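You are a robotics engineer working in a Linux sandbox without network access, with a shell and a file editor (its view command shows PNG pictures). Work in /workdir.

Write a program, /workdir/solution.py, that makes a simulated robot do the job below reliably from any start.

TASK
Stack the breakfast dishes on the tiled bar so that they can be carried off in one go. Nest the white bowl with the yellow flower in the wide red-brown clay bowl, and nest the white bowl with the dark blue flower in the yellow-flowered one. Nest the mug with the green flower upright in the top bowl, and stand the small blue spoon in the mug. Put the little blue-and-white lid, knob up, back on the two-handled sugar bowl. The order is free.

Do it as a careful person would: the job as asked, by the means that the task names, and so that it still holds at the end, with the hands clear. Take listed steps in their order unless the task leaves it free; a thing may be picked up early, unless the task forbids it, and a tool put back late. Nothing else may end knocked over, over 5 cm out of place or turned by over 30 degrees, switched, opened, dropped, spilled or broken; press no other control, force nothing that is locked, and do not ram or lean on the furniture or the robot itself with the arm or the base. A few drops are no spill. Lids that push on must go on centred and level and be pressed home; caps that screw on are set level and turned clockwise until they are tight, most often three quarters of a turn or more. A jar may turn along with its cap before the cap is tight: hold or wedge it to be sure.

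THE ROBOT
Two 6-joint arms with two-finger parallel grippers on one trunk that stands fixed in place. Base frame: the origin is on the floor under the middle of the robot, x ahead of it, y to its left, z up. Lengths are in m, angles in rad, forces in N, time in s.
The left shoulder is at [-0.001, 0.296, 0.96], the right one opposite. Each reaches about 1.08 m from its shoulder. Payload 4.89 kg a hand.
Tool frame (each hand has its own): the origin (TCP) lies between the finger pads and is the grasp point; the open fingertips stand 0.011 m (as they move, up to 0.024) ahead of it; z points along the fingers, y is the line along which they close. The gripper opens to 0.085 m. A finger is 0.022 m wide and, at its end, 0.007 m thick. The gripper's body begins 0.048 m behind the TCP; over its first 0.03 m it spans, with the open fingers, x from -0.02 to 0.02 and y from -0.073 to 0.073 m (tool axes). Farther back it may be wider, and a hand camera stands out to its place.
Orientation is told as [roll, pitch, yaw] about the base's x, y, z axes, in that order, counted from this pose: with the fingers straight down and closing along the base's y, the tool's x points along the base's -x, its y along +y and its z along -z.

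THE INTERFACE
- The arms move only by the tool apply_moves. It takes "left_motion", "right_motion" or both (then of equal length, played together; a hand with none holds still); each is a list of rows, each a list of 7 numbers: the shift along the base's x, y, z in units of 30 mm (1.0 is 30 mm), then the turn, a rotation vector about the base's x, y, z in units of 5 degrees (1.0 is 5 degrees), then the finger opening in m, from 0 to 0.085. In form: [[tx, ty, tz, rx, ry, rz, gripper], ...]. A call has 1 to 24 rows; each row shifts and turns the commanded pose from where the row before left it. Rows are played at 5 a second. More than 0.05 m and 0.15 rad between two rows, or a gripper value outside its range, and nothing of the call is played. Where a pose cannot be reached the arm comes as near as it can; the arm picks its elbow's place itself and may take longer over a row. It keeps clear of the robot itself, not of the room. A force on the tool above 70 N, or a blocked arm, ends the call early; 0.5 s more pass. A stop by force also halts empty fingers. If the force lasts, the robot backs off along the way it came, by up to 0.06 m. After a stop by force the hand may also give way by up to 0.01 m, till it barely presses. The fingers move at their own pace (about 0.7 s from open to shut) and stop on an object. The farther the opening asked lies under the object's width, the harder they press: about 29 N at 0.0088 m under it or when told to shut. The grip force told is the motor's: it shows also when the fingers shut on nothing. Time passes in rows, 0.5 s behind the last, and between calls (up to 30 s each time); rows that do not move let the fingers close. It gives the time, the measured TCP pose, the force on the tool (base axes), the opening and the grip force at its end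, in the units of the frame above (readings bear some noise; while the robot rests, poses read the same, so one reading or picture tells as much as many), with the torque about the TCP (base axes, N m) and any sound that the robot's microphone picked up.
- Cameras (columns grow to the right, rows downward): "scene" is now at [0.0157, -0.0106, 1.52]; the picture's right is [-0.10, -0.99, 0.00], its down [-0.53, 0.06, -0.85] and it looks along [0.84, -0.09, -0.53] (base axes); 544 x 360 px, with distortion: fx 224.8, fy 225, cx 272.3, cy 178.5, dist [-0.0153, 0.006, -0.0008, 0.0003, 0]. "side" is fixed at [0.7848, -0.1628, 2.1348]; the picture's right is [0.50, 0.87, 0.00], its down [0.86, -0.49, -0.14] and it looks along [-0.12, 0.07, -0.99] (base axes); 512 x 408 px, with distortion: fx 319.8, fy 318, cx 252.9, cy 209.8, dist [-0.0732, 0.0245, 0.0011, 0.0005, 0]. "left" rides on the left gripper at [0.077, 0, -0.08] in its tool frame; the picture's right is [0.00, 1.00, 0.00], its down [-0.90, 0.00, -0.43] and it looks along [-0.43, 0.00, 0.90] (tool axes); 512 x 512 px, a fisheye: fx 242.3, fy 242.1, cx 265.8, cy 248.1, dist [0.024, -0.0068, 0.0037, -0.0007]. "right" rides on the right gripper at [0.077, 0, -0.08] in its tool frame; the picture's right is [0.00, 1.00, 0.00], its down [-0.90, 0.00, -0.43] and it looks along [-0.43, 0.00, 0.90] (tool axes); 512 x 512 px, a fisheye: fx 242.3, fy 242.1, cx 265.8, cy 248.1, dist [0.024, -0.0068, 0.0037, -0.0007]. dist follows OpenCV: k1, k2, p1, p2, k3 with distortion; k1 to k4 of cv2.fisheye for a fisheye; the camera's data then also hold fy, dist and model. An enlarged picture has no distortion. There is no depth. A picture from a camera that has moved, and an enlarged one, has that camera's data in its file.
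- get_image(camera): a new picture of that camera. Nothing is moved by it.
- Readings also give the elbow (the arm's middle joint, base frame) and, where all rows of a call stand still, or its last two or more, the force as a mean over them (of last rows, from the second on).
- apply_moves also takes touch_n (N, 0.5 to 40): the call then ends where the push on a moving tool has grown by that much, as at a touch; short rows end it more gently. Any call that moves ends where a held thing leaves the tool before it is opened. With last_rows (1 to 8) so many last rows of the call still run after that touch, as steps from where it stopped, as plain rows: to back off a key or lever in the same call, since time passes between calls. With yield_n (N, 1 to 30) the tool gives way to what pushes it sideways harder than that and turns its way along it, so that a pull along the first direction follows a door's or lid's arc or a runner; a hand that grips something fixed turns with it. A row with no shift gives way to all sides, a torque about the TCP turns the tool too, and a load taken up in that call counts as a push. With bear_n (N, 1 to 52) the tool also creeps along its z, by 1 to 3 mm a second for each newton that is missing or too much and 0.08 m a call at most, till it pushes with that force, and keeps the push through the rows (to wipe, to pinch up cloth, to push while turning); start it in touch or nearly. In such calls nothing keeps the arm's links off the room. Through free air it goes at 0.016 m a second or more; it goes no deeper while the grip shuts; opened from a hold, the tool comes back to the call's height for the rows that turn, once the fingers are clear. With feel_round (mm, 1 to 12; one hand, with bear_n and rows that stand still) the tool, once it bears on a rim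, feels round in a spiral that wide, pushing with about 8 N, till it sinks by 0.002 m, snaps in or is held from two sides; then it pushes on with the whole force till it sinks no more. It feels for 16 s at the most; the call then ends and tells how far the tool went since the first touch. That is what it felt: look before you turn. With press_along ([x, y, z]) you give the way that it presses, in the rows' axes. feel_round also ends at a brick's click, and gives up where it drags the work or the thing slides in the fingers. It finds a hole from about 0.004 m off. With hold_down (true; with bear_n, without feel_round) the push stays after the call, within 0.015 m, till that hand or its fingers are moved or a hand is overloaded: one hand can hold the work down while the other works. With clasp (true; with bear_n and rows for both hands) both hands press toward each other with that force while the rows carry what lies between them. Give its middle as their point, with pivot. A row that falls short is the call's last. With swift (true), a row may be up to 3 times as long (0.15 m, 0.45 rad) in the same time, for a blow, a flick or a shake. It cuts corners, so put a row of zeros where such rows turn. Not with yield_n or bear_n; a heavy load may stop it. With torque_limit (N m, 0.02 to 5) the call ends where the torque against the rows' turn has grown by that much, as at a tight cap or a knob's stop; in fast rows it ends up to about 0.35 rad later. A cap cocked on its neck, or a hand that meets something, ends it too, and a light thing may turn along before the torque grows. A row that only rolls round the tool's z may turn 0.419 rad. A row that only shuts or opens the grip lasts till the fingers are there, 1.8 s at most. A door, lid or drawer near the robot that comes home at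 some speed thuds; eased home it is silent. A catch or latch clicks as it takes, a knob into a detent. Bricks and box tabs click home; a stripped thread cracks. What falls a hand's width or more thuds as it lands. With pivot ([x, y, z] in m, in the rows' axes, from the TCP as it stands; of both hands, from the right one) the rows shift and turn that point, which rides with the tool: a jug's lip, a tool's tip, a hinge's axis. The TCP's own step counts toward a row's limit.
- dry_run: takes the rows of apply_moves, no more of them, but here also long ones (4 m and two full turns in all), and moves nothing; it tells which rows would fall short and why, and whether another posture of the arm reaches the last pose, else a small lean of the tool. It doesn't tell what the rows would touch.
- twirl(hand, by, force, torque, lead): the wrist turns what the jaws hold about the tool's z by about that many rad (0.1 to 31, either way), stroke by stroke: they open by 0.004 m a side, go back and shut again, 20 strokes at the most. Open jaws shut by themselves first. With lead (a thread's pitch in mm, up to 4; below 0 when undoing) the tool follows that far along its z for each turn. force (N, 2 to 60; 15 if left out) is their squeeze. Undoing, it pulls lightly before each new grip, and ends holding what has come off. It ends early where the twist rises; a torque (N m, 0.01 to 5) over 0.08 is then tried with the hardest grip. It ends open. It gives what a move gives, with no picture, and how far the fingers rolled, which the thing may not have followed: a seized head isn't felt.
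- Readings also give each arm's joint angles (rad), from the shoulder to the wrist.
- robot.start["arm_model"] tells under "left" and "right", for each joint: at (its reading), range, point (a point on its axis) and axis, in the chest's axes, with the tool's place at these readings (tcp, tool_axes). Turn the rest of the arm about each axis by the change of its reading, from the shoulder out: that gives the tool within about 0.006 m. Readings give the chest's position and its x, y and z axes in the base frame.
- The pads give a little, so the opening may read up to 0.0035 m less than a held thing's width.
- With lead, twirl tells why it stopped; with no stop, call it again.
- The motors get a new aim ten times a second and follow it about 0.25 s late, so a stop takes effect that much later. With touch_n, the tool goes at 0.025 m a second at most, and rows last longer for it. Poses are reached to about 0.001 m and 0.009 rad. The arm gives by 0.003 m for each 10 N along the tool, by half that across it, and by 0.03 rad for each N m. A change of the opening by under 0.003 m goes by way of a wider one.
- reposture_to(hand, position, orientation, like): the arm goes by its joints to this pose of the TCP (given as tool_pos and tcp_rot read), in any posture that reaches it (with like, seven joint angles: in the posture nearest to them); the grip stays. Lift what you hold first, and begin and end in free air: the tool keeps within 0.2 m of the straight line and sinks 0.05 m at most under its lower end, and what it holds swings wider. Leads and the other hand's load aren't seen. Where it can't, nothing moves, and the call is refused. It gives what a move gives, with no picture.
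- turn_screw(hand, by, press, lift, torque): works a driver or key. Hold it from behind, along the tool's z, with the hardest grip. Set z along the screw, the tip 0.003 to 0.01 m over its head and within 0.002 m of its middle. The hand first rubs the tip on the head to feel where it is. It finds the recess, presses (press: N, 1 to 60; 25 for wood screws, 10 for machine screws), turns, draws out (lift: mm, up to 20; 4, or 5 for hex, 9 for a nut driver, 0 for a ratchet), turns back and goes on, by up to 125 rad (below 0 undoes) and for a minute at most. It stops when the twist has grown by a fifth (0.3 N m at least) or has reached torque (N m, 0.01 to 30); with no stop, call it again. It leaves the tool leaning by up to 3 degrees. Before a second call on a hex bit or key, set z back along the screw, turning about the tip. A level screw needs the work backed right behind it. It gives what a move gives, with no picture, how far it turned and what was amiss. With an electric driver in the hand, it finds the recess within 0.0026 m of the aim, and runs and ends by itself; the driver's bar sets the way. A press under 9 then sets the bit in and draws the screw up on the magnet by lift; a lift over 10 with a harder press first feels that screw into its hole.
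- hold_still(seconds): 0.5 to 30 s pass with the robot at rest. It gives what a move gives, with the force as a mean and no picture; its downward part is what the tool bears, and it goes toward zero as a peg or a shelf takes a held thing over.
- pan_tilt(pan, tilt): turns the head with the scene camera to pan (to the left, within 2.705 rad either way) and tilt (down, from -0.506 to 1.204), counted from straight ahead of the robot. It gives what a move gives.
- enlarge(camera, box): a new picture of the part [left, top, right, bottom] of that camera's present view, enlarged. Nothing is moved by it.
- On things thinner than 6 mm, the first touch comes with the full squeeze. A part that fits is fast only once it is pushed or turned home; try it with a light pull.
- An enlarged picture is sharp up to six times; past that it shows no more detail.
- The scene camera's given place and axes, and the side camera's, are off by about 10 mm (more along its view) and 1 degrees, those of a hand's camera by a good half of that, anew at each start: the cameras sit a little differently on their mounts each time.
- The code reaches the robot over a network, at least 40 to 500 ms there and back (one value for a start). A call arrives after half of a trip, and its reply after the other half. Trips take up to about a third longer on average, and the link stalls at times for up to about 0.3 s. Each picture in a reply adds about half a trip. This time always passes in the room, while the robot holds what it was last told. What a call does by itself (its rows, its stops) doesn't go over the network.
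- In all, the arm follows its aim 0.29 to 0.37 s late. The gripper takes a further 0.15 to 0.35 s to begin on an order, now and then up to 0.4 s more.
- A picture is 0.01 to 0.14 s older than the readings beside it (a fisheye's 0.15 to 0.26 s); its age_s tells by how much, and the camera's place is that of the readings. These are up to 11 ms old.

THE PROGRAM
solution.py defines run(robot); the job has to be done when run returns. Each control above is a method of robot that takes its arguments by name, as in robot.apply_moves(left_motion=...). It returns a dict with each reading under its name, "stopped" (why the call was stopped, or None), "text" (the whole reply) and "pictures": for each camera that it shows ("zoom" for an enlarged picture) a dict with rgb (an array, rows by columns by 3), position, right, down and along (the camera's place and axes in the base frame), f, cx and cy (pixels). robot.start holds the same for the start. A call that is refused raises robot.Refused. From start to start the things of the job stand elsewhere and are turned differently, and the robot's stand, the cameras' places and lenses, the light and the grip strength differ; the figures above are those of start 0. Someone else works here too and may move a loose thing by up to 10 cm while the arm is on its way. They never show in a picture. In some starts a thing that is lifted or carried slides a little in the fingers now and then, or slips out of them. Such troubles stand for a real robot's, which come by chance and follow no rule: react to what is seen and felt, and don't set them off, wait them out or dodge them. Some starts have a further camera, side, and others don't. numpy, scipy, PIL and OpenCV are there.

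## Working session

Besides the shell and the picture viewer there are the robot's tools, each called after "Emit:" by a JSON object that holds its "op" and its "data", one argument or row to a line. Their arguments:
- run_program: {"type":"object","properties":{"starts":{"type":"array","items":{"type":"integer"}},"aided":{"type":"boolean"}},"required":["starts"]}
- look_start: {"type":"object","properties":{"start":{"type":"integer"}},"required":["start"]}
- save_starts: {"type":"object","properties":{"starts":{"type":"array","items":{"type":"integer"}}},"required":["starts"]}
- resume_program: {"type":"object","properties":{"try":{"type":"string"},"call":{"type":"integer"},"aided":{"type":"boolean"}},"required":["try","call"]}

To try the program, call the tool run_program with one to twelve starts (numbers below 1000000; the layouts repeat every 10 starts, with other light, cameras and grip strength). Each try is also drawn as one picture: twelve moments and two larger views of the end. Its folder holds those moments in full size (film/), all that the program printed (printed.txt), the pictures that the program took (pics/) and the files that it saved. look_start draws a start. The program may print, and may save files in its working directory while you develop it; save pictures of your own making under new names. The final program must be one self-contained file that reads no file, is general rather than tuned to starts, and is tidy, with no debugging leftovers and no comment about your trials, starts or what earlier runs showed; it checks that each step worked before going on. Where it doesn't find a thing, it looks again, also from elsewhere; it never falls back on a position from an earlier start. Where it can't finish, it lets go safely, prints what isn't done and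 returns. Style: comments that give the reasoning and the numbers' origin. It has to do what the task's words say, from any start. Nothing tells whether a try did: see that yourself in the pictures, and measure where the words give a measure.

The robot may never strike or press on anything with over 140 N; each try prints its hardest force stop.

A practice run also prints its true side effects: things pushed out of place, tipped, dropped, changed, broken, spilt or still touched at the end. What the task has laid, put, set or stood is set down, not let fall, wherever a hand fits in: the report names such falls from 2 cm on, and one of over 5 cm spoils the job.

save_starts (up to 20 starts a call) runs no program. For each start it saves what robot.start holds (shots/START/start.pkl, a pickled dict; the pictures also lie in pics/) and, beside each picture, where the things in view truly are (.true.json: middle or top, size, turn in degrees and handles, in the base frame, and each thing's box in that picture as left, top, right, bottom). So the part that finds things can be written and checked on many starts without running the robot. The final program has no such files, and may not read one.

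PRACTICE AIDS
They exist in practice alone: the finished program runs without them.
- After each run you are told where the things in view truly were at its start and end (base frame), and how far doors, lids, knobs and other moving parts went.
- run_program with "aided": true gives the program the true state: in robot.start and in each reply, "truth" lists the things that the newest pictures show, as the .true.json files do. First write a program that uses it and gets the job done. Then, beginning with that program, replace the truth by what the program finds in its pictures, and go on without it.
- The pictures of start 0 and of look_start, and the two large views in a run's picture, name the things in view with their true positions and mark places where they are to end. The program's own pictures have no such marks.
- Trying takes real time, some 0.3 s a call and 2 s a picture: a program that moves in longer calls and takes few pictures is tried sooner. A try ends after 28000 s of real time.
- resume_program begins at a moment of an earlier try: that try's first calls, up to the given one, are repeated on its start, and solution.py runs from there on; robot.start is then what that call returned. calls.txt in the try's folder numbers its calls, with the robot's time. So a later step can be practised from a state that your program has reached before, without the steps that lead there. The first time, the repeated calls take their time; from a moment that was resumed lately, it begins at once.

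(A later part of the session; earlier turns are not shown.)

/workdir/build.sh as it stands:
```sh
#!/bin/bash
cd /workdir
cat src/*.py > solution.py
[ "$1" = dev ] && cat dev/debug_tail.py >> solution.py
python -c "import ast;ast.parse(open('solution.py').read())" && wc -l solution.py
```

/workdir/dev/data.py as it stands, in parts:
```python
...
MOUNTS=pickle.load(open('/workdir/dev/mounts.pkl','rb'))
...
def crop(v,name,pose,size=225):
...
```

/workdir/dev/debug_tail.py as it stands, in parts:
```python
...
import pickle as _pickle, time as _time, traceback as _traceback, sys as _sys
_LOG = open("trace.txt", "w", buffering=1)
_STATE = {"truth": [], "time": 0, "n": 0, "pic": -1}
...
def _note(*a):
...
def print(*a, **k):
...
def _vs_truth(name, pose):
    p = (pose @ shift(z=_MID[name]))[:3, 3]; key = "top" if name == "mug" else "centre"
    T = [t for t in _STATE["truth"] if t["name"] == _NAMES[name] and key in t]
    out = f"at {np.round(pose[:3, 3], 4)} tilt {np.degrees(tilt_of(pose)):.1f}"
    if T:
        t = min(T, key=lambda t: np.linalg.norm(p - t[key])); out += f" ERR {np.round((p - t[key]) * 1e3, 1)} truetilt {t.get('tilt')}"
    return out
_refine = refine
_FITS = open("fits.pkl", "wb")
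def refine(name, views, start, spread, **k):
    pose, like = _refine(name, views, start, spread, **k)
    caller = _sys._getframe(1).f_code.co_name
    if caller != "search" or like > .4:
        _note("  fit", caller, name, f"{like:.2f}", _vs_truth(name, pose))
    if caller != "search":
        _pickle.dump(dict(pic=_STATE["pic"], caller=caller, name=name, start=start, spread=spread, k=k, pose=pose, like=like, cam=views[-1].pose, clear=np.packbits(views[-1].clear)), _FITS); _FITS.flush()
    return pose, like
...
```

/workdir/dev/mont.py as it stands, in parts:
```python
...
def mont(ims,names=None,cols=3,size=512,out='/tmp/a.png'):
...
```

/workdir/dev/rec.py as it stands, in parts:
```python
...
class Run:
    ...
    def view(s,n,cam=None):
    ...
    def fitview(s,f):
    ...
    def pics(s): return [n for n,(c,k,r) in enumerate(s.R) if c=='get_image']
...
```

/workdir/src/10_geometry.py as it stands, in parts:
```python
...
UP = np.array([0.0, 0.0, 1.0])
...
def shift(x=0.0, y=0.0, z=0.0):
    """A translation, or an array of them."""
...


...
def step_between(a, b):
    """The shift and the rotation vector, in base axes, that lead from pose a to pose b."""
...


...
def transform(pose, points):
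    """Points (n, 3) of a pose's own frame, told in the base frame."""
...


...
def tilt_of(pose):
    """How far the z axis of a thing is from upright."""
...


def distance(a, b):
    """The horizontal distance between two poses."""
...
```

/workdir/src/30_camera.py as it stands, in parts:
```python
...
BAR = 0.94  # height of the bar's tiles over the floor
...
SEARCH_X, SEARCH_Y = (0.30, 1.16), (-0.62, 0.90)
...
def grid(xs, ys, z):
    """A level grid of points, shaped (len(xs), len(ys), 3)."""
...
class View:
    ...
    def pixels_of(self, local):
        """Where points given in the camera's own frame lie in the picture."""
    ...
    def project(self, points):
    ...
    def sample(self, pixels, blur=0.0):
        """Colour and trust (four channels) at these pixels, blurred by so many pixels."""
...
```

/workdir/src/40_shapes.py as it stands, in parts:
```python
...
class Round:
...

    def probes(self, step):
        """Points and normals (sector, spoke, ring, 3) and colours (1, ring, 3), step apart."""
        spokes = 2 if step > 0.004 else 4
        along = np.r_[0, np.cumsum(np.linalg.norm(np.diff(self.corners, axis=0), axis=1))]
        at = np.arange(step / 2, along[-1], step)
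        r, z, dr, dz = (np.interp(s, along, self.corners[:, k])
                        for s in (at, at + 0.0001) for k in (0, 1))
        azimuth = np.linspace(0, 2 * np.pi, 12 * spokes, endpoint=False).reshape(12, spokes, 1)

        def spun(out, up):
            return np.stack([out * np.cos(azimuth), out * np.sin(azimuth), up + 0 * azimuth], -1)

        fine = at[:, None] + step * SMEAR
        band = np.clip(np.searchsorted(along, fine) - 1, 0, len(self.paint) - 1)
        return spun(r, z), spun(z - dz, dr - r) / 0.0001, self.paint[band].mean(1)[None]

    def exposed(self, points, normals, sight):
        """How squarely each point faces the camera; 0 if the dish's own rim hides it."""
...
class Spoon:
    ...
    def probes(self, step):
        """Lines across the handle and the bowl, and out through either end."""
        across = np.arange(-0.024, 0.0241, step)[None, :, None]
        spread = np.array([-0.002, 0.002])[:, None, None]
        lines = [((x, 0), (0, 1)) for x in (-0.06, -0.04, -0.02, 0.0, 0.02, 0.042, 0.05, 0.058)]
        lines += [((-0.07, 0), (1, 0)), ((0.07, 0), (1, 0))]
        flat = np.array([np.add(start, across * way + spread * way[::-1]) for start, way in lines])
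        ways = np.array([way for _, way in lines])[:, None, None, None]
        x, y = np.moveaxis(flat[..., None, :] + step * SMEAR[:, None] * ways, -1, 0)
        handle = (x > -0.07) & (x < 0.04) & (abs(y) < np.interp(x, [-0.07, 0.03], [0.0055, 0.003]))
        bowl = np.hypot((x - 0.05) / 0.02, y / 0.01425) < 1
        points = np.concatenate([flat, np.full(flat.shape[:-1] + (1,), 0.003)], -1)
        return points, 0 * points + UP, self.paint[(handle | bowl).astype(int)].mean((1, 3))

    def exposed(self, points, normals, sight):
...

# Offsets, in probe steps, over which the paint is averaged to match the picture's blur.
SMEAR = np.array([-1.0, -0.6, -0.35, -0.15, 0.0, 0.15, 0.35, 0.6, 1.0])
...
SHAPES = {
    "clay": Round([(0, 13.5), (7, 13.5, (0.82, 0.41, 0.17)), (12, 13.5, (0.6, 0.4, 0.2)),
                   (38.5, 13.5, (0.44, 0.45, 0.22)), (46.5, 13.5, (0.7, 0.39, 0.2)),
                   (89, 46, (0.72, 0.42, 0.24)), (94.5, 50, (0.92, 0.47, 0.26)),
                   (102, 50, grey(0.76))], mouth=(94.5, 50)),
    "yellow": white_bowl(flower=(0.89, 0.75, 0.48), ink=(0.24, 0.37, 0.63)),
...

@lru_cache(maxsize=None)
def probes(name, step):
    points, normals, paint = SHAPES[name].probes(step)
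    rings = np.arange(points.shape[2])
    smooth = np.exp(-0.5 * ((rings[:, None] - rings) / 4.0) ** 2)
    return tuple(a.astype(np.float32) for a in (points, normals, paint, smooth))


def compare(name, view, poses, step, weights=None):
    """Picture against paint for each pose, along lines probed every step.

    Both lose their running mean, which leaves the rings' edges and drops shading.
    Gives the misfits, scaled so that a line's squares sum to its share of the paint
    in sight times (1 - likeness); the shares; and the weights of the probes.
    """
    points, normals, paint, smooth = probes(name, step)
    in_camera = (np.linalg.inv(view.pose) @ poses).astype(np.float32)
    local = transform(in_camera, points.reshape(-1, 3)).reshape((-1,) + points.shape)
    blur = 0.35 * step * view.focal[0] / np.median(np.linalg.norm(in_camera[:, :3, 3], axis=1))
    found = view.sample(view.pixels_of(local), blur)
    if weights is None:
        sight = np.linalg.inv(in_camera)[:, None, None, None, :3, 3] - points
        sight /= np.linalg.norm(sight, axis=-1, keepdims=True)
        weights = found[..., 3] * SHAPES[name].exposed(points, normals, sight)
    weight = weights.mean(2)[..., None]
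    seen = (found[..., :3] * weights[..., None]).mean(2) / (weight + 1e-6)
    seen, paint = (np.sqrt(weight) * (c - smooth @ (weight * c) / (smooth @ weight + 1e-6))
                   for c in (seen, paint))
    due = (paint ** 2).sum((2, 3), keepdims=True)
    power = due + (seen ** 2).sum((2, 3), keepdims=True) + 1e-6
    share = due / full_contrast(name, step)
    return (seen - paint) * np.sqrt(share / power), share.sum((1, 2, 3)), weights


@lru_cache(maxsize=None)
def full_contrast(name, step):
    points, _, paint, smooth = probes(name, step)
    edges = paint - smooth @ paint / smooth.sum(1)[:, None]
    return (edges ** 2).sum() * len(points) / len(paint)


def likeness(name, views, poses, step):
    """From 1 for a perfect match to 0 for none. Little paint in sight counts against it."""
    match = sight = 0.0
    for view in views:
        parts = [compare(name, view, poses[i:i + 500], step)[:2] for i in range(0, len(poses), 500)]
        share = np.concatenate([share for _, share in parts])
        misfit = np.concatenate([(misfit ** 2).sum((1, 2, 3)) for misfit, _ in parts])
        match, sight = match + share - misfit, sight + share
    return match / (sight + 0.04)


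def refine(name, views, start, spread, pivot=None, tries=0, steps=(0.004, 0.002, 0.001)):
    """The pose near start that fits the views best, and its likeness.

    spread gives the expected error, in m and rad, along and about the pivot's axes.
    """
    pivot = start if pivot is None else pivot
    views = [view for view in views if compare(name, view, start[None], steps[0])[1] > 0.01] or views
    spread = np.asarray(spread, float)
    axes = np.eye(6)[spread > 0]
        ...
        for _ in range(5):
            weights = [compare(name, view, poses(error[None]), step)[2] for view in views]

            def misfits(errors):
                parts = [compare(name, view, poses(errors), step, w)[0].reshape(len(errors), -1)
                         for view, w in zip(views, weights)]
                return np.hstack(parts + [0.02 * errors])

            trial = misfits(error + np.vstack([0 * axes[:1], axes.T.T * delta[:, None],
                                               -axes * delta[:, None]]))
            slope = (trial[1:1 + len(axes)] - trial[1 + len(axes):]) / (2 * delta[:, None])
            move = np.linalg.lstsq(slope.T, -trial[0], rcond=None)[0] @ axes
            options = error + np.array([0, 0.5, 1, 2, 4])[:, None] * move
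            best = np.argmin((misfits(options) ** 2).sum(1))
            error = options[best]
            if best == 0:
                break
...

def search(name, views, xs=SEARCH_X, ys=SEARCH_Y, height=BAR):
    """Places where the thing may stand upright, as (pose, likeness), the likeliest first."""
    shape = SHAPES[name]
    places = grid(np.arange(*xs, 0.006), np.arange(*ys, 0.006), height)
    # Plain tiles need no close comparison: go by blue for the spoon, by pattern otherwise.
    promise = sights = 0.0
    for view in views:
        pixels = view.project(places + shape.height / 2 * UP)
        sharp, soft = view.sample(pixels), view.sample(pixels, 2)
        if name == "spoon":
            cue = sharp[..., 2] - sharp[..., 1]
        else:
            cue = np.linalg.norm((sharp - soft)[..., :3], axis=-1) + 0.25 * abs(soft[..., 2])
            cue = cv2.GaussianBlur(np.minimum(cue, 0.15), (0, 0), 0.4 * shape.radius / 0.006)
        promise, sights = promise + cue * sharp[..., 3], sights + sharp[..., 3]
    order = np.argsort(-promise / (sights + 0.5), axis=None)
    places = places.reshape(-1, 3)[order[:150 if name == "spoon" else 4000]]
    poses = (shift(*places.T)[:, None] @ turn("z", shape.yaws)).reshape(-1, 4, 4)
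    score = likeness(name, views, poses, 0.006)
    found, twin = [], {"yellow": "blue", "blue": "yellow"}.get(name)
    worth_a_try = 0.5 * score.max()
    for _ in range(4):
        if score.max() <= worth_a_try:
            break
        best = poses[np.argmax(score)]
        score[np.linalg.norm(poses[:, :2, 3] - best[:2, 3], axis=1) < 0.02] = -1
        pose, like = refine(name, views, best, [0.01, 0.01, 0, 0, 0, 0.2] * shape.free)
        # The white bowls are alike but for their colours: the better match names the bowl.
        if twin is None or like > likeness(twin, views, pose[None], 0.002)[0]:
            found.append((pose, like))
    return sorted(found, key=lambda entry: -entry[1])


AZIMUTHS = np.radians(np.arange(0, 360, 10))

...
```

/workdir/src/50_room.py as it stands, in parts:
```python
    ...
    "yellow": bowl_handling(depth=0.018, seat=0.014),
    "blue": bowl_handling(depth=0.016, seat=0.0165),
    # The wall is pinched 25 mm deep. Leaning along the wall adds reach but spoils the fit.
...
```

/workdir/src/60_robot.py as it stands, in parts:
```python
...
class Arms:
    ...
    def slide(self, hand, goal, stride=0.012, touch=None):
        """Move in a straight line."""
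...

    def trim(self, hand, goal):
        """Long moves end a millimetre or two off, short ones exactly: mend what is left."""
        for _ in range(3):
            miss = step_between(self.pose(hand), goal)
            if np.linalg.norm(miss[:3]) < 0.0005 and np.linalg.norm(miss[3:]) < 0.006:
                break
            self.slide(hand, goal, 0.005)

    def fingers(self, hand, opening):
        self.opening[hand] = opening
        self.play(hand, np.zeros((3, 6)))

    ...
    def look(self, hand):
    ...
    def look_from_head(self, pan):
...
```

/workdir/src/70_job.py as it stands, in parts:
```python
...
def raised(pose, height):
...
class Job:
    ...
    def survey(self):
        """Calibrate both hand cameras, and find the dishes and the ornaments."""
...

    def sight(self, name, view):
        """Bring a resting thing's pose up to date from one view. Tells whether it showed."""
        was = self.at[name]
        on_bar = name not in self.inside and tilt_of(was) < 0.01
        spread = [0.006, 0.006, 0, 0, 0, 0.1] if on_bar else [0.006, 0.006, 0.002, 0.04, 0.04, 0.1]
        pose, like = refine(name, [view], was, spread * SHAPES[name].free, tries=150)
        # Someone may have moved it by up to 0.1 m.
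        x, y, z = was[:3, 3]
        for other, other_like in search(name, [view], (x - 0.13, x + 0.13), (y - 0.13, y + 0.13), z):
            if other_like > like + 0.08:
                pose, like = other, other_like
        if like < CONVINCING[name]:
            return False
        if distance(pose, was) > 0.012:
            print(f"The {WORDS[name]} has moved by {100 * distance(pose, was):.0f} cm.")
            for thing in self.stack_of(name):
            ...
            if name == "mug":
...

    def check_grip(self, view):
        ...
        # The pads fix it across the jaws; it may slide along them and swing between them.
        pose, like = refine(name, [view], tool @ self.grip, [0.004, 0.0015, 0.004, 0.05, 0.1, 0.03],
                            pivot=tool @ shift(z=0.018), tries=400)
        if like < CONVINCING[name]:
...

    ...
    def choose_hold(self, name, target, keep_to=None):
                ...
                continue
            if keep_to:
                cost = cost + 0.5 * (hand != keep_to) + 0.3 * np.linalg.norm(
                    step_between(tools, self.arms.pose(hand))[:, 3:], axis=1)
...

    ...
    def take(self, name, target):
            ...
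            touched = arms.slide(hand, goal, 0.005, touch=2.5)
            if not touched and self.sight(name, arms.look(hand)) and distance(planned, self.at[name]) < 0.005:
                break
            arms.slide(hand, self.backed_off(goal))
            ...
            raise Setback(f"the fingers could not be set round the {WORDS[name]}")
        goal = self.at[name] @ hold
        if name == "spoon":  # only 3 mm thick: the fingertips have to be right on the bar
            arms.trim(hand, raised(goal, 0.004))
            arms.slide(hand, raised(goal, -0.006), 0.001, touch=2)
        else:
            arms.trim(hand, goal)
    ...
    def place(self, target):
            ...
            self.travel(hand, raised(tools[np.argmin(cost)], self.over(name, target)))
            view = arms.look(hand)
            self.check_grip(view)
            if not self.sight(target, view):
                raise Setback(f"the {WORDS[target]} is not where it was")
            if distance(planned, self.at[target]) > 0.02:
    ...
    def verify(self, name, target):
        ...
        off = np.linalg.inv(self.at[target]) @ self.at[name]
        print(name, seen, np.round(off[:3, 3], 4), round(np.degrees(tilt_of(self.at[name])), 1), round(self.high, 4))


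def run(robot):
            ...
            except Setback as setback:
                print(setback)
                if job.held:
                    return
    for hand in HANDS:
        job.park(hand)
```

View /tmp/a.png

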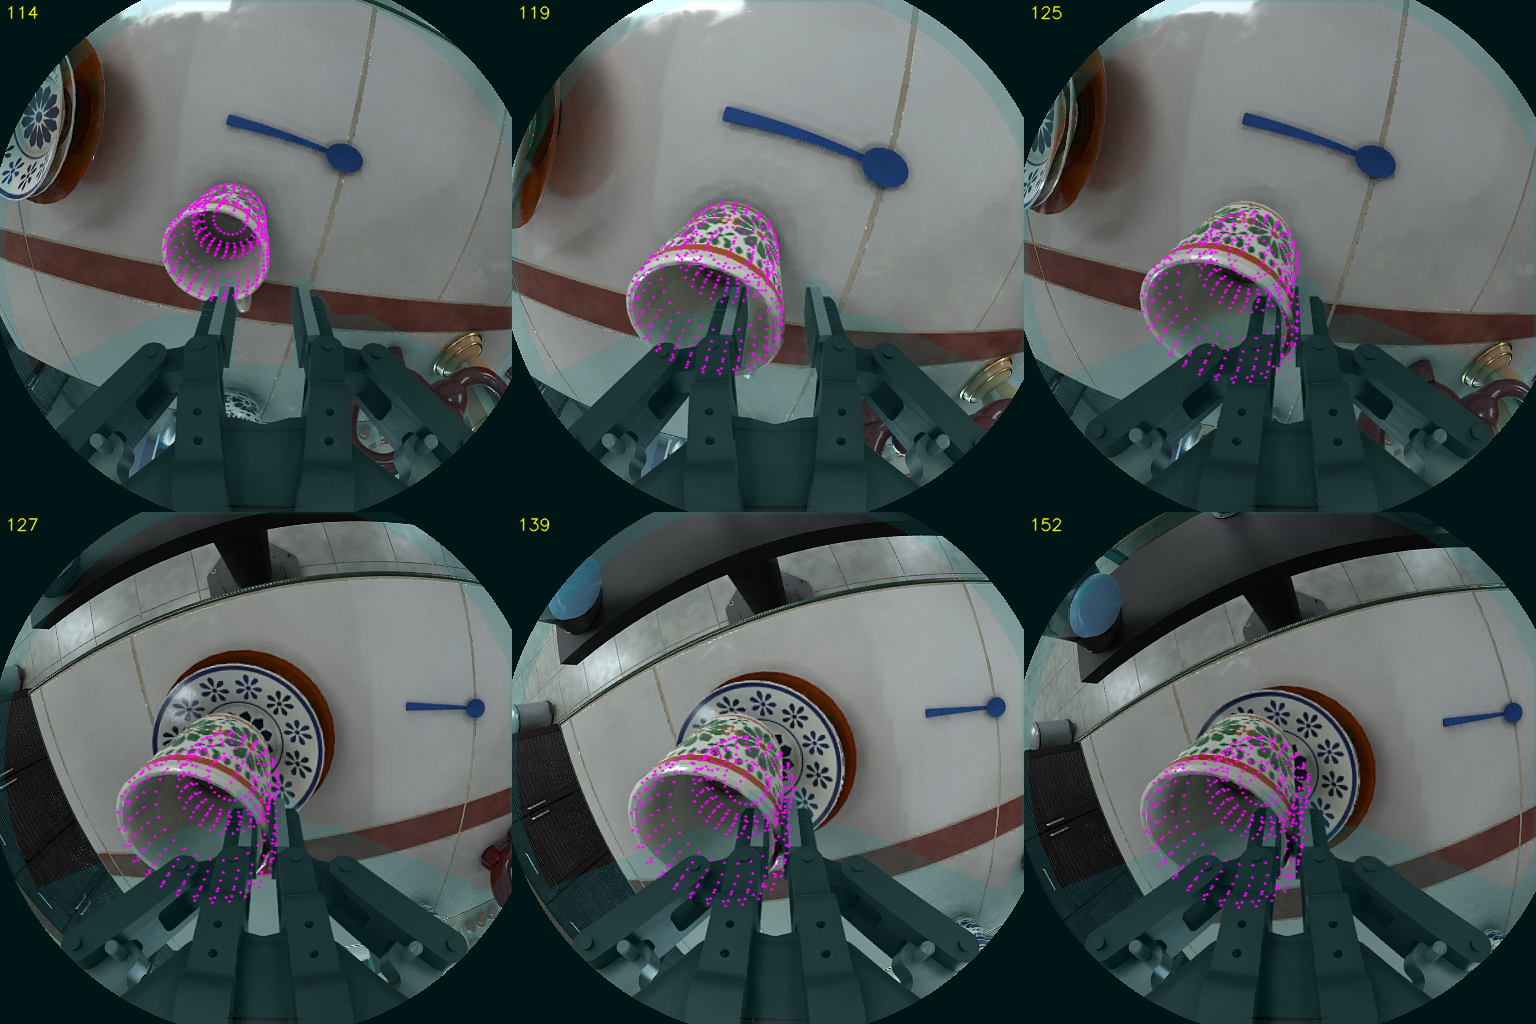

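```bash
cd /workdir && cat dev/learn.py; cat > /tmp/s.py <<'EOF'
import sys; sys.path.insert(0,'/workdir/dev')
from rec import *
r=Run('21')
ims=[]
for n,box in ((114,(130,160,310,340)),(119,(90,180,310,400)),(125,(90,180,310,400)),(127,(90,180,310,400))):
    v=r.view(n); ims.append(np.clip(v.rgb[box[1]:box[3],box[0]:box[2]]*1.5,0,255).astype(np.uint8))
mont(ims,cols=2,size=640)
EOF
python /tmp/s.py
```

```text
from data import *
import re
name=sys.argv[1]; sh=SHAPES[name]
D=[]
O=old()
for n,v in O.items():
    if n[:3]=='003' or n in dict(blue=['004Bopenh'],lid=['004Lopenh'],mug=['004Mopenh','005overh','005doneh']).get(name,[]):
        d=np.linalg.norm(T0[name][:3,3]-v.pose[:3,3])
        if compare(name,v,T0[name][None],.002)[1][0]>.2 and d<.4: D.append((v,T0[name],2 if d<.3 else 1,n))
print([d[3] for d in D])
for s in range(20,30):
    V,T=survey(s,MOUNTS[s]); c=[]
    for n,v in V.items():
        d=np.linalg.norm(T[name][:3,3]-v.pose[:3,3])
        if v.cam!='scene' and compare(name,v,T[name][None],.002)[1][0]>.2 and d<.5: c.append((d,n))
    for d,n in sorted(c)[:2]: D.append((V[n],T[name],1,n))
inv=np.linalg.inv(OPPONENTS)
def score():
    probes.cache_clear(); full_contrast.cache_clear()
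    return sum(w*likeness(name,[v],T[None],.001)[0] for v,T,w,_ in D)/sum(d[2] for d in D)-2e-4*(((sh.corners-C0)*1e3)**2).sum()
C0=sh.corners.copy(); best=score(); print(len(D),best)
sh.corners[:,1]-=dict(mug=.002,sugar=.003,lid=.002).get(name,0); C0=sh.corners.copy(); best=score(); print(best)
for st in(1,1,.5,.5,.25):
    for A,unit in((sh.corners,.001),(sh.paint,.1)):
        for i in np.ndindex(A.shape):
            if A is sh.corners and i==(0,0) and A[i]==0: continue
            for sg in(1,-1):
                o=A[i]; A[i]=o+sg*st*unit*(.5 if A is sh.paint and i[1] else 1); s=score()
                if s>best: best=s; break
                A[i]=o
    print(st,best,flush=True)
print(name,[(round(r*1e3,1),round(z*1e3,1),tuple(round(float(x),2) for x in inv@c)) for (r,z),c in zip(sh.corners.tolist(),np.vstack([[0,0,0],sh.paint]))])
```

View /tmp/a.png

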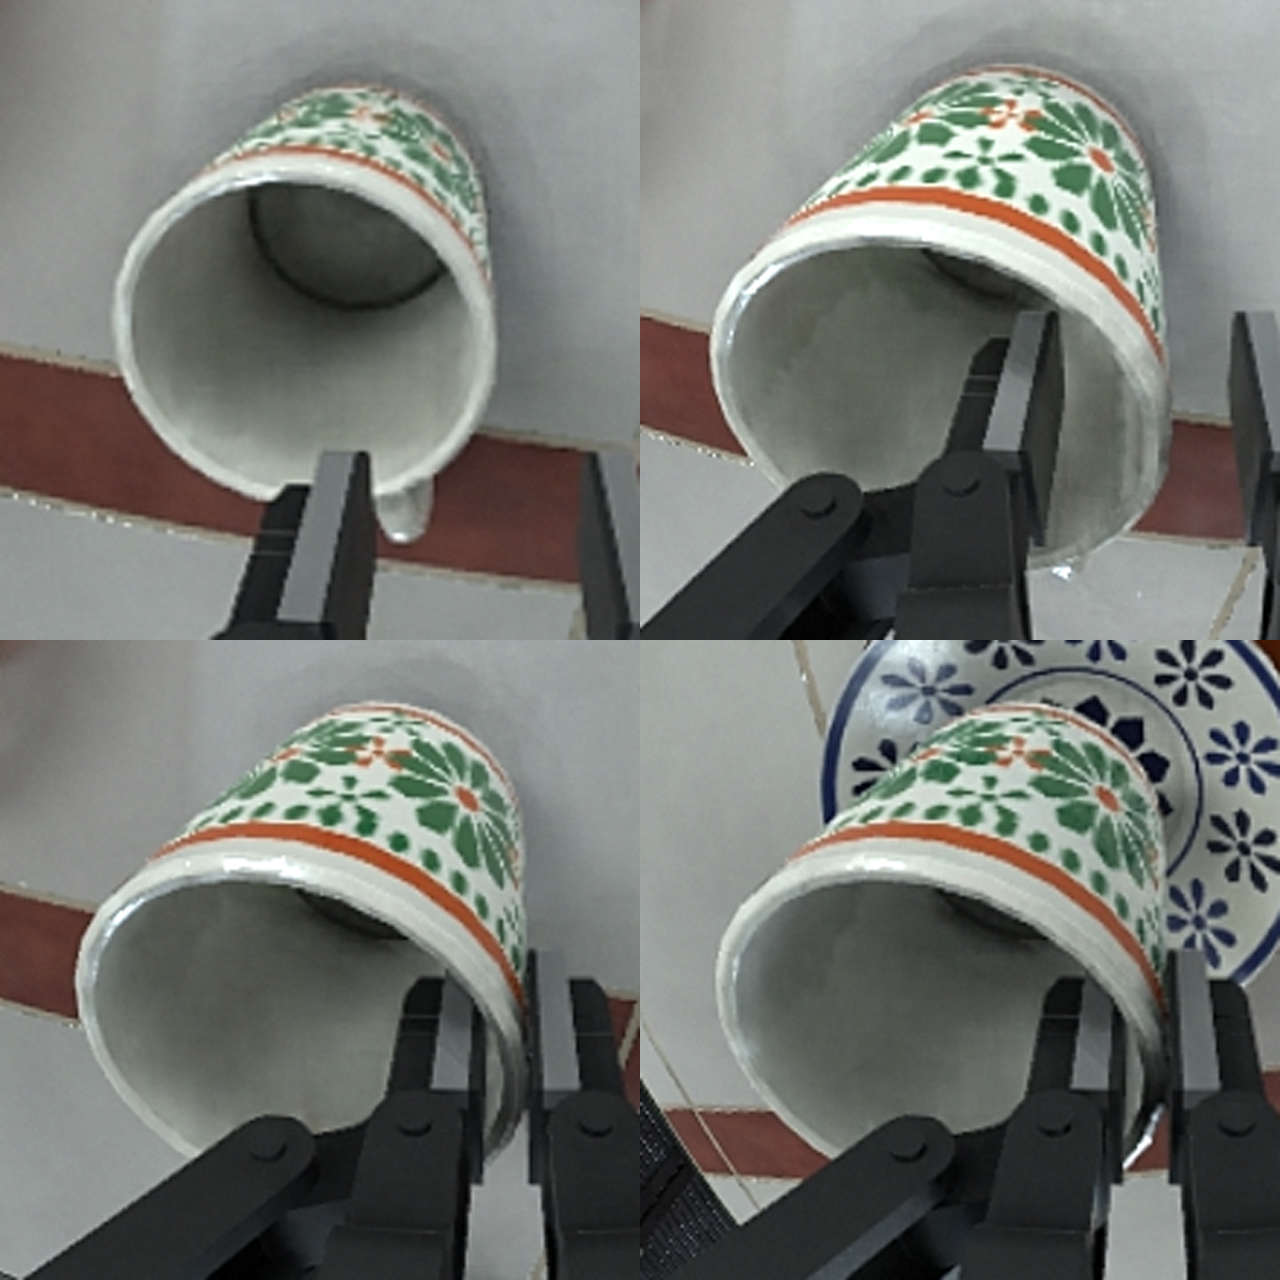

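```bash
cd /workdir && python - <<'EOF'
p='src/40_shapes.py'; s=open(p).read()

s=s.replace('''    def probes(self, step):
        """Points and normals (sector, spoke, ring, 3) and colours (1, ring, 3), step apart."""
        spokes = 2 if step > 0.004 else 4
        along''','''    def probes(self, step, sectors=12, spokes=0):
        """Points and normals (sector, spoke, ring, 3) and colours (1, ring, 3), step apart."""
        spokes = spokes or (2 if step > 0.004 else 4)
        along''')
s=s.replace('''        azimuth = np.linspace(0, 2 * np.pi, 12 * spokes, endpoint=False).reshape(12, spokes, 1)
''','''        azimuth = np.arange(sectors * spokes).reshape(-1, spokes, 1) * 2 * np.pi / (sectors * spokes)
''')
s=s.replace('''self.paint[band].mean(1)[None]
''','''self.paint[band].mean(1)[None], 1.0
''')
s=s.replace('''self.paint[(handle | bowl).astype(int)].mean((1, 3))
''','''self.paint[(handle | bowl).astype(int)].mean((1, 3)), 1.0
''')
s=s.replace('''# Offsets, in probe steps,''','''class Portrait:
    """A dish just as one picture showed it, petals and all.

    Seen from the hand that holds it, plain rings hardly tell a swing between the pads
    from a slide along them. The petals do.
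    """

    def __init__(self, shape, view, pose):
        self.shape, self.view, self.pose = shape, view, pose
        self.exposed = shape.exposed

    def probes(self, step):
        points, normals, _, _ = self.shape.probes(step, sectors=int(0.16 / step), spokes=1)
        colours, weights = observe(self.shape, self.view, self.pose[None], points, normals, step)
        seen = weights[0].any((1, 2))
        return points[seen], normals[seen], colours[0, seen, 0], weights[0, seen]


# Offsets, in probe steps,''')

old=s[s.index("@lru_cache(maxsize=None)\ndef probes"):s.index("def likeness")]
new='''@lru_cache(maxsize=None)
def probes(shape, step):
    """The shape's probes, the matrix of a running mean along a line, and its whole contrast."""
    points, normals, paint, known = shape.probes(step)
    rings = np.arange(points.shape[2])
    smooth = np.exp(-0.5 * ((rings[:, None] - rings) / 4.0) ** 2)
    known = np.broadcast_to(known, points.shape[:-1])
    contrast = (edges(paint, known.mean(1)[..., None], smooth) ** 2).sum()
    return [np.float32(a) for a in (points, normals, paint, known, smooth, contrast + 1e-6)]


def edges(colours, weight, smooth):
    """Colours less their running mean, which leaves the paint's edges and drops the shading."""
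    return np.sqrt(weight) * (colours - smooth @ (weight * colours) / (smooth @ weight + 1e-6))


def observe(shape, view, poses, points, normals, step):
    """The colours that a view shows at a shape's points for each pose, and their weights."""
    in_camera = (np.linalg.inv(view.pose) @ poses).astype(np.float32)
    local = transform(in_camera, points.reshape(-1, 3)).reshape((-1,) + points.shape)
    blur = 0.35 * step * view.focal[0] / np.median(np.linalg.norm(in_camera[:, :3, 3], axis=1))
    found = view.sample(view.pixels_of(local), blur)
    if normals is None:
        return found[..., :3], None
    sight = np.linalg.inv(in_camera)[:, None, None, None, :3, 3] - points
    sight /= np.linalg.norm(sight, axis=-1, keepdims=True)
    return found[..., :3], found[..., 3] * shape.exposed(points, normals, sight)


def compare(shape, view, poses, step, weights=None):
    """Picture against paint for each pose, along lines probed every step.

    Gives the misfits, scaled so that a line's squares sum to its share of the paint
    in sight times (1 - likeness); the shares; and the weights of the probes.
    """
    points, normals, paint, known, smooth, contrast = probes(shape, step)
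    found, fresh = observe(shape, view, poses, points, normals if weights is None else None, step)
    if weights is None:
        weights = fresh * known
    weight = weights.mean(2)[..., None]
    seen = (found * weights[..., None]).mean(2) / (weight + 1e-6)
    seen, paint = edges(seen, weight, smooth), edges(paint, weight, smooth)
    due = (paint ** 2).sum((2, 3), keepdims=True)
    power = due + (seen ** 2).sum((2, 3), keepdims=True) + 1e-6
    share = due / contrast
    return (seen - paint) * np.sqrt(share / power), share.sum((1, 2, 3)), weights


'''
s=s.replace(old,new)
a,b=s.index("def likeness"),s.index("def search")
s=s[:a]+s[a:b].replace("(name,","(shape,").replace("axes.T.T","axes")+s[b:]
a,b=s.index("def search"),s.index("AZIMUTHS =")
s=s[:a]+s[a:b].replace("likeness(name,","likeness(shape,").replace("refine(name,","refine(shape,").replace("likeness(twin,","likeness(SHAPES[twin],")+s[b:]
open(p,'w').write(s)
EOF
cat > /tmp/s.py <<'EOF'
import sys; sys.path.insert(0,'/workdir/dev')
from rec import *
np.set_printoptions(precision=1)
MID = dict(clay=.025, yellow=.029, blue=.029, mug=.004, sugar=.045, lid=.034, spoon=.002)
NAMES = dict(clay="clay bowl", yellow="talavera bowl", blue="talavera bowl", mug="talavera mug", sugar="sugar bowl", lid="sugar bowl lid", spoon="enamel spoon")
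def err(name,pose,truth):
    p=(pose@shift(z=MID[name]))[:3,3]; key='top' if name=='mug' else 'centre'
    t=min([t for t in truth if t['name']==NAMES[name] and key in t],key=lambda t:np.linalg.norm(p-t[key]))
    t2=min([t for t in truth if t['name']==NAMES[name] and 'tilt' in t],key=lambda t:np.linalg.norm(p-t['centre']))
    return f"{(p-t[key])*1e3} tilt {np.degrees(tilt_of(pose)):.1f}/{t2['tilt']}"
for s in ('20','21'):
  r=Run(s); last={}
  for f in r.F:
    n=f['name']
    if f['caller']=='sight': last[n]=f; P=None if n not in last or 1 else P
    if f['caller']=='sight' and n in last: last[n+'new']=True
    if f['caller']=='check_grip':
        v=r.fitview(f)
        if last.get(n+'new'):
            ref=last[n]; Pn=Portrait(SHAPES[n],r.fitview(ref),ref['pose']); grip=np.linalg.inv(v.tool)@f['start']; last[n+'new']=False
        t=time.time()
        pose,like=refine(Pn,[v],v.tool@grip,[0.004, 0.0015, 0.004, 0.05, 0.1, 0.03],pivot=v.tool@shift(z=.018),tries=400,steps=(.004,.002))
        grip=np.linalg.inv(v.tool)@pose
        print(s,f['pic'],n,f'{like:.2f}',err(n,pose,v.truth),' ring:',err(n,f['pose'],v.truth),round(time.time()-t,1))
EOF
python /tmp/s.py
```

```text
20 41 yellow 0.94 [-0.2  1.3  0.2] tilt 3.2/3  ring: [-0.4  2.   0.9] tilt 3.1/3 0.5
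20 43 yellow 0.92 [-0.3  1.  -0.3] tilt 1.0/1  ring: [-0.4  1.1 -0.1] tilt 0.5/1 0.4
20 48 yellow 0.92 [-0.2  1.2 -0.3] tilt 0.3/0  ring: [-0.2  1.4 -0.1] tilt 0.2/0 0.5
20 67 blue 0.92 [-1.  -0.2 -0.3] tilt 5.4/5  ring: [-0.6 -0.3 -0.6] tilt 5.3/5 0.5
20 69 blue 0.91 [-1.2 -0.2 -0.5] tilt 0.3/0  ring: [-0.9 -0.3 -0.7] tilt 0.4/0 0.4
20 74 blue 0.91 [-0.4 -0.1 -0.6] tilt 0.5/0  ring: [-0.3 -0.4 -0.6] tilt 0.1/0 0.3
20 94 lid 0.94 [1.5 1.1 0. ] tilt 0.0/0  ring: [ 1.7  0.7 -0.9] tilt 2.5/0 0.4
20 96 lid 0.90 [1.3 0.3 0.1] tilt 2.3/2  ring: [ 1.5  0.2 -0.9] tilt 0.8/2 0.4
20 101 lid 0.90 [0.8 0.4 0.2] tilt 2.4/2  ring: [ 0.6  0.4 -0.3] tilt 0.3/2 0.4
21 41 yellow 0.93 [-0.1  0.3  0. ] tilt 1.2/1  ring: [0.  0.3 0.2] tilt 1.2/1 0.5
21 43 yellow 0.93 [-0.4 -0.4  0.7] tilt 0.3/0  ring: [-0.3 -0.5  0.8] tilt 0.4/0 0.4
21 48 yellow 0.93 [-0.5 -0.5  0.5] tilt 0.4/0  ring: [-0.6 -0.3  0.8] tilt 0.1/0 0.4
21 70 blue 0.90 [-2.6  0.8  1.5] tilt 2.5/3  ring: [-0.1  1.3 -0.5] tilt 2.5/3 0.5
21 72 blue 0.88 [-1.6 -0.6 -0. ] tilt 0.2/0  ring: [ 0.   0.8 -1.4] tilt 0.2/0 0.4
21 77 blue 0.88 [-1.  -0.2  0.3] tilt 0.1/0  ring: [ 0.5  1.  -0.9] tilt 0.3/0 0.4
21 100 lid 0.94 [ 1.6 -1.2  0.7] tilt 0.2/0  ring: [ 0.6 -1.1  0.4] tilt 3.1/0 0.4
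21 102 lid 0.90 [ 1.  -0.6  0.7] tilt 3.5/3  ring: [-0.1 -0.6  0.7] tilt 1.5/3 0.4
21 106 lid 0.90 [ 1.9 -0.1  0.7] tilt 1.9/2  ring: [ 1.3 -0.1  0.1] tilt 0.5/2 0.4
21 125 mug 0.92 [ 0.6 -1.3  1. ] tilt 2.2/3  ring: [5.9 3.8 5.5] tilt 6.3/3 0.7
21 127 mug 0.92 [-0.  -1.1  0.1] tilt 5.1/5  ring: [14.5  3.6  7.4] tilt 4.9/5 0.7
21 134 mug 0.92 [-0.1 -0.6  0.8] tilt 9.8/10  ring: [18.9  4.5  6.6] tilt 2.7/10 0.8
21 139 mug 0.91 [ 0.3 -0.4  1. ] tilt 12.1/12  ring: [19.7  4.5  6.1] tilt 0.2/12 0.8
21 145 mug 0.91 [ 0.6 -1.   0.9] tilt 12.5/13  ring: [27.6  4.9  8.4] tilt 4.6/13 0.7
21 152 mug 0.91 [ 0.1 -0.3  1.8] tilt 17.1/17  ring: [21.4  6.8  5.9] tilt 4.2/17 0.8
```

```bash
cd /workdir && cat > /tmp/s.py <<'EOF'
import sys; sys.path.insert(0,'/workdir/dev')
from rec import *
np.set_printoptions(precision=2)
r=Run('20'); V=[r.view(0,'left')]+[r.view(n) for n in r.pics()[:6]]+[r.view(0,'right')]+[r.view(n) for n in r.pics()[7:12]]
T=shift(.487,.209,BAR)
for st in (.006,.004,.002): print(st,[round(float(likeness(SHAPES['mug'],[v],T[None],st)[0]),2) for v in V],[round(float(compare(SHAPES['mug'],v,T[None],st)[1][0]),2) for v in V])
U=V[1:5]+V[6:7]+V[8:10]
print([(p[:3,3],l) for p,l in search('mug',U)])
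P=shift(*grid(np.arange(.475,.5,.003),np.arange(.197,.222,.003),BAR).reshape(-1,3).T)
print(likeness(SHAPES['mug'],U,P,.006).reshape(9,-1))
mont([crop(v,'mug',T) for v in V],cols=7,size=225)
EOF
python /tmp/s.py
```

```text
0.006 [0.55, 0.51, 0.48, 0.48, 0.0, 0.48, 0.5, 0.58, 0.0, 0.0, 0.53, 0.52, 0.0] [0.24, 0.21, 0.13, 0.09, 0.0, 0.26, 0.25, 0.25, 0.0, 0.0, 0.22, 0.15, 0.0]
0.004 [0.55, 0.41, 0.4, 0.36, 0.0, 0.54, 0.56, 0.63, 0.0, 0.0, 0.65, 0.62, 0.0] [0.25, 0.22, 0.13, 0.08, 0.0, 0.28, 0.26, 0.33, 0.0, 0.0, 0.3, 0.19, 0.0]
0.002 [0.51, 0.38, 0.39, 0.4, 0.0, 0.58, 0.56, 0.71, 0.0, 0.0, 0.69, 0.64, 0.0] [0.26, 0.22, 0.13, 0.09, 0.0, 0.29, 0.27, 0.35, 0.0, 0.0, 0.33, 0.22, 0.0]
[(array([0.94, 0.18, 0.94]), np.float32(0.07517993)), (array([ 0.97, -0.27,  0.94]), np.float32(0.06901952)), (array([ 0.64, -0.03,  0.94]), np.float32(0.06425689)), (array([0.67, 0.02, 0.94]), np.float32(0.03942374))]
[[0.12 0.16 0.18 0.2  0.19 0.2  0.17 0.16 0.15]
 [0.13 0.18 0.21 0.25 0.25 0.23 0.2  0.18 0.18]
 [0.13 0.2  0.26 0.32 0.35 0.29 0.22 0.2  0.2 ]
 [0.15 0.18 0.24 0.37 0.51 0.42 0.23 0.2  0.21]
 [0.17 0.17 0.17 0.33 0.58 0.56 0.3  0.23 0.25]
 [0.19 0.17 0.12 0.19 0.43 0.48 0.35 0.26 0.26]
 [0.19 0.19 0.14 0.14 0.25 0.34 0.33 0.28 0.26]
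 [0.18 0.18 0.17 0.16 0.22 0.26 0.29 0.26 0.26]
 [0.17 0.15 0.16 0.2  0.23 0.23 0.27 0.25 0.25]]
```

View /tmp/a.png

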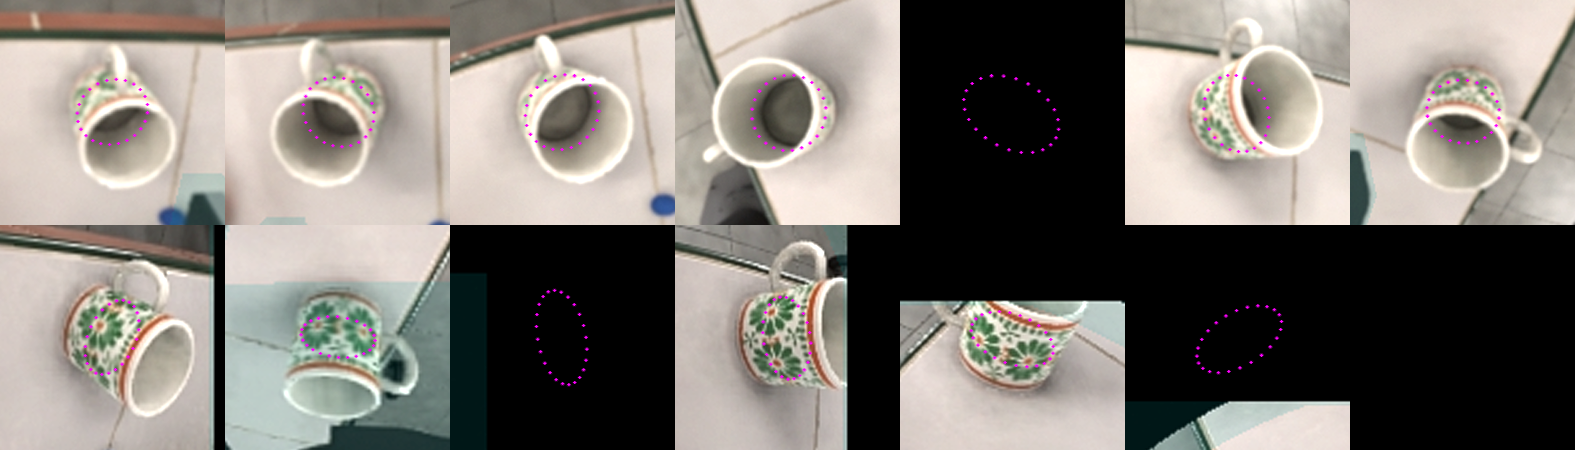

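```bash
cd /workdir && cat > /tmp/s.py <<'EOF'
import sys; sys.path.insert(0,'/workdir/dev')
from rec import *
np.set_printoptions(precision=2)
def promise(name,views,mode):
    shape=SHAPES[name]
    places = grid(np.arange(*SEARCH_X, 0.006), np.arange(*SEARCH_Y, 0.006), BAR)
    P=S=0; L=[]
    for view in views:
        pixels = view.project(places + shape.height / 2 * UP)
        sharp, soft = view.sample(pixels), view.sample(pixels, 2)
        if mode==0:
            cue = np.linalg.norm((sharp - soft)[..., :3], axis=-1) + 0.25 * abs(soft[..., 2])
            cue = cv2.GaussianBlur(np.minimum(cue, 0.15), (0, 0), 0.4 * shape.radius / 0.006)
        elif mode==1:
            cue = np.linalg.norm(sharp[..., :3]-[1,0,0], axis=-1)
            cue = cv2.GaussianBlur(np.minimum(cue, 0.2), (0, 0), 0.4 * shape.radius / 0.006)
        elif mode==2:
            soft=view.sample(pixels, 6)
            cue = np.linalg.norm((sharp - soft)[..., :3], axis=-1) + 0.25 * abs(soft[..., 2])
            cue = cv2.GaussianBlur(np.minimum(cue, 0.15), (0, 0), 0.5 * shape.radius / 0.006)
        P,S=P+cue*sharp[...,3],S+sharp[...,3]
    return places,P/(S+.5)
sets=[]
for s in range(20,30):
    V,T=survey(s,MOUNTS[s]); sets.append(([V[k] for k in 'l0 l1 l2 l3 l6 r0 r1'.split()],T))
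for s in (20,21):
    r=Run(str(s)); V=[r.view(0,'left')]+[r.view(n) for n in r.pics()[:6]]+[r.view(0,'right')]+[r.view(n) for n in r.pics()[7:12]]
    sets.append((V[1:5]+V[6:7]+V[8:10],sets[s-20][1]))
for mode in (0,2):
  print(mode)
  for name in list(SHAPES)[:6]:
    out=[]
    for V,T in sets:
        pl,p=promise(name,V,mode); i=np.argmin(np.linalg.norm(pl-T[name][:3,3],axis=-1)); out.append(int((p>p.flat[i]).sum()))
    print(name,out,p.size)
mont([np.uint8(np.clip(promise('mug',V,m)[1][::-1,::-1]*1700,0,255)) for V,T in sets[-2:] for m in (0,2)],cols=2,size=500)
EOF
python /tmp/s.py
```

```text
0
clay [162, 245, 41, 618, 119, 1154, 123, 34, 123, 64, 163, 236] 36576
yellow [564, 597, 726, 138, 494, 197, 217, 143, 430, 787, 573, 539] 36576
blue [1506, 315, 1284, 981, 789, 1108, 510, 702, 167, 920, 1447, 246] 36576
mug [9247, 4419, 1789, 2931, 3837, 4965, 6907, 7135, 5994, 7852, 9122, 3708] 36576
sugar [133, 0, 120, 12, 86, 59, 371, 12, 13, 661, 77, 3] 36576
lid [902, 926, 979, 750, 941, 1010, 1123, 1141, 507, 1366, 1043, 848] 36576
2
clay [20, 19, 1, 241, 38, 346, 73, 16, 12, 18, 32, 2] 36576
yellow [1215, 910, 898, 576, 425, 248, 398, 913, 897, 778, 1245, 789] 36576
blue [4809, 515, 1671, 3639, 723, 3199, 475, 1459, 512, 1788, 4087, 489] 36576
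mug [8661, 5967, 2023, 2968, 3165, 4994, 5270, 6202, 5564, 7987, 7766, 5001] 36576
sugar [591, 269, 452, 995, 508, 577, 1114, 866, 589, 971, 469, 248] 36576
lid [5926, 4143, 1554, 4628, 1754, 4608, 2815, 4511, 1634, 2712, 5482, 3444] 36576
```

```bash
cd /workdir && python - <<'EOF'
p='src/40_shapes.py'; s=open(p).read()
s=s.replace('''    places = places.reshape(-1, 3)[order[:150 if name == "spoon" else 4000]]
''','''    # The mug, plain white inside, stands out least; the spoon has 48 turns to try.
    places = places.reshape(-1, 3)[order[:{"spoon": 150, "mug": 15000}.get(name, 4000)]]
''')
open(p,'w').write(s)

p='src/60_robot.py'; s=open(p).read()
old=s[s.index("    def trim("):s.index("    def fingers(")]
new='''    def trim(self, hand, goal):
        """Go there and mend what is left: long moves may end some 3 mm off, short ones 1 mm."""
        for _ in range(3):
            miss = step_between(self.pose(hand), goal)
            if np.linalg.norm(miss[:3]) < 0.0013 and np.linalg.norm(miss[3:]) < 0.012:
                break
            self.slide(hand, goal, 0.006)

'''
s=s.replace(old,new)
open(p,'w').write(s)

p='src/50_room.py'; s=open(p).read()
s=s.replace("seat=0.0165","seat=0.015")
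open(p,'w').write(s)

p='src/70_job.py'; s=open(p).read()
s=s.replace('''refine(name, [view], was, spread''','''refine(SHAPES[name], [view], was, spread''')
s=s.replace('''    def sight(self, name, view):''','''    def sight(self, name, view, wide=True):''')
s=s.replace('''(y - 0.13, y + 0.13), z):''','''(y - 0.13, y + 0.13), z) if wide else []:''')
s=s.replace('''refine(name, [view], tool @ self.grip, [0.004, 0.0015, 0.004, 0.05, 0.1, 0.03],
                            pivot=tool @ shift(z=0.018), tries=400)''','''refine(self.portrait, [view], tool @ self.grip, [0.004, 0.0015, 0.004, 0.05, 0.1, 0.03],
                            pivot=tool @ shift(z=0.018), tries=600, steps=(0.004, 0.002))''')
s=s.replace('''            if not touched and self.sight(name, arms.look(hand)) and distance(planned, self.at[name]) < 0.005:
''','''            view = arms.look(hand)
            if not touched and self.sight(name, view, wide=False) and distance(planned, self.at[name]) < 0.005:
''')
s=s.replace('''        goal = self.at[name] @ hold
        if name == "spoon":''','''        goal = self.at[name] @ hold
        self.portrait = SHAPES[name] if name == "spoon" else Portrait(SHAPES[name], view, self.at[name])
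        if name == "spoon":''')
s=s.replace('''                self.sight(target, view)
''','''                self.sight(target, view, wide=False)
''')
s=s.replace('''        if name == "spoon":
            return
        seen''','''        if name == "spoon":
            return
        refine(self.portrait, [view], self.at[name], [0.004, 0.004, 0.003, 0.05, 0.05, 0.05], tries=600, steps=(0.004, 0.002))
        seen''')
s=s.replace('''            if keep_to:
''','''            cost = cost + max(self.at[name][1, 3] * (1 if hand == "right" else -1), 0)  # reaching across
            if keep_to:
''')
s=s.replace('''                print(setback)
                if job.held:
                    return
''','''                print(setback)
                if job.held:
                    hand = job.held[0]
                    job.arms.look(hand)
                    job.arms.look_from_head(0)
                    job.arms.slide(hand, raised(job.arms.pose(hand), 0.1))
                    job.arms.look(hand)
                    return
''')
s=s.replace('''        print(name, seen, np.round(off''','''        _note(name, seen, np.round(off''')
open(p,'w').write(s)

p='dev/debug_tail.py'; s=open(p).read()
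s=s.replace('''def refine(name, views, start, spread, **k):
    pose, like = _refine(name, views, start, spread, **k)
''','''def refine(shape, views, start, spread, **k):
    pose, like = _refine(shape, views, start, spread, **k)
    name = [n for n, v in SHAPES.items() if v is getattr(shape, "shape", shape)][0]
''')
s=s.replace('''out += f" ERR {np.round((p - t[key]) * 1e3, 1)} truetilt {t.get('tilt')}"''','''out += f" ERR {np.round((p - t[key]) * 1e3, 1)} truetilt {t.get('tilt', [u.get('tilt') for u in _STATE['truth'] if u['name'] == t['name']][0])}"''')
s=s.replace('_LOG = open','np.set_printoptions(suppress=True)\n_LOG = open')
open(p,'w').write(s)
EOF
sed -i 's/compare(name,v/compare(SHAPES[name],v/g; s/likeness(name,/likeness(sh,/; s/; full_contrast.cache_clear()//' dev/learn.py; ./build.sh dev
```

```text
1266 solution.py
```

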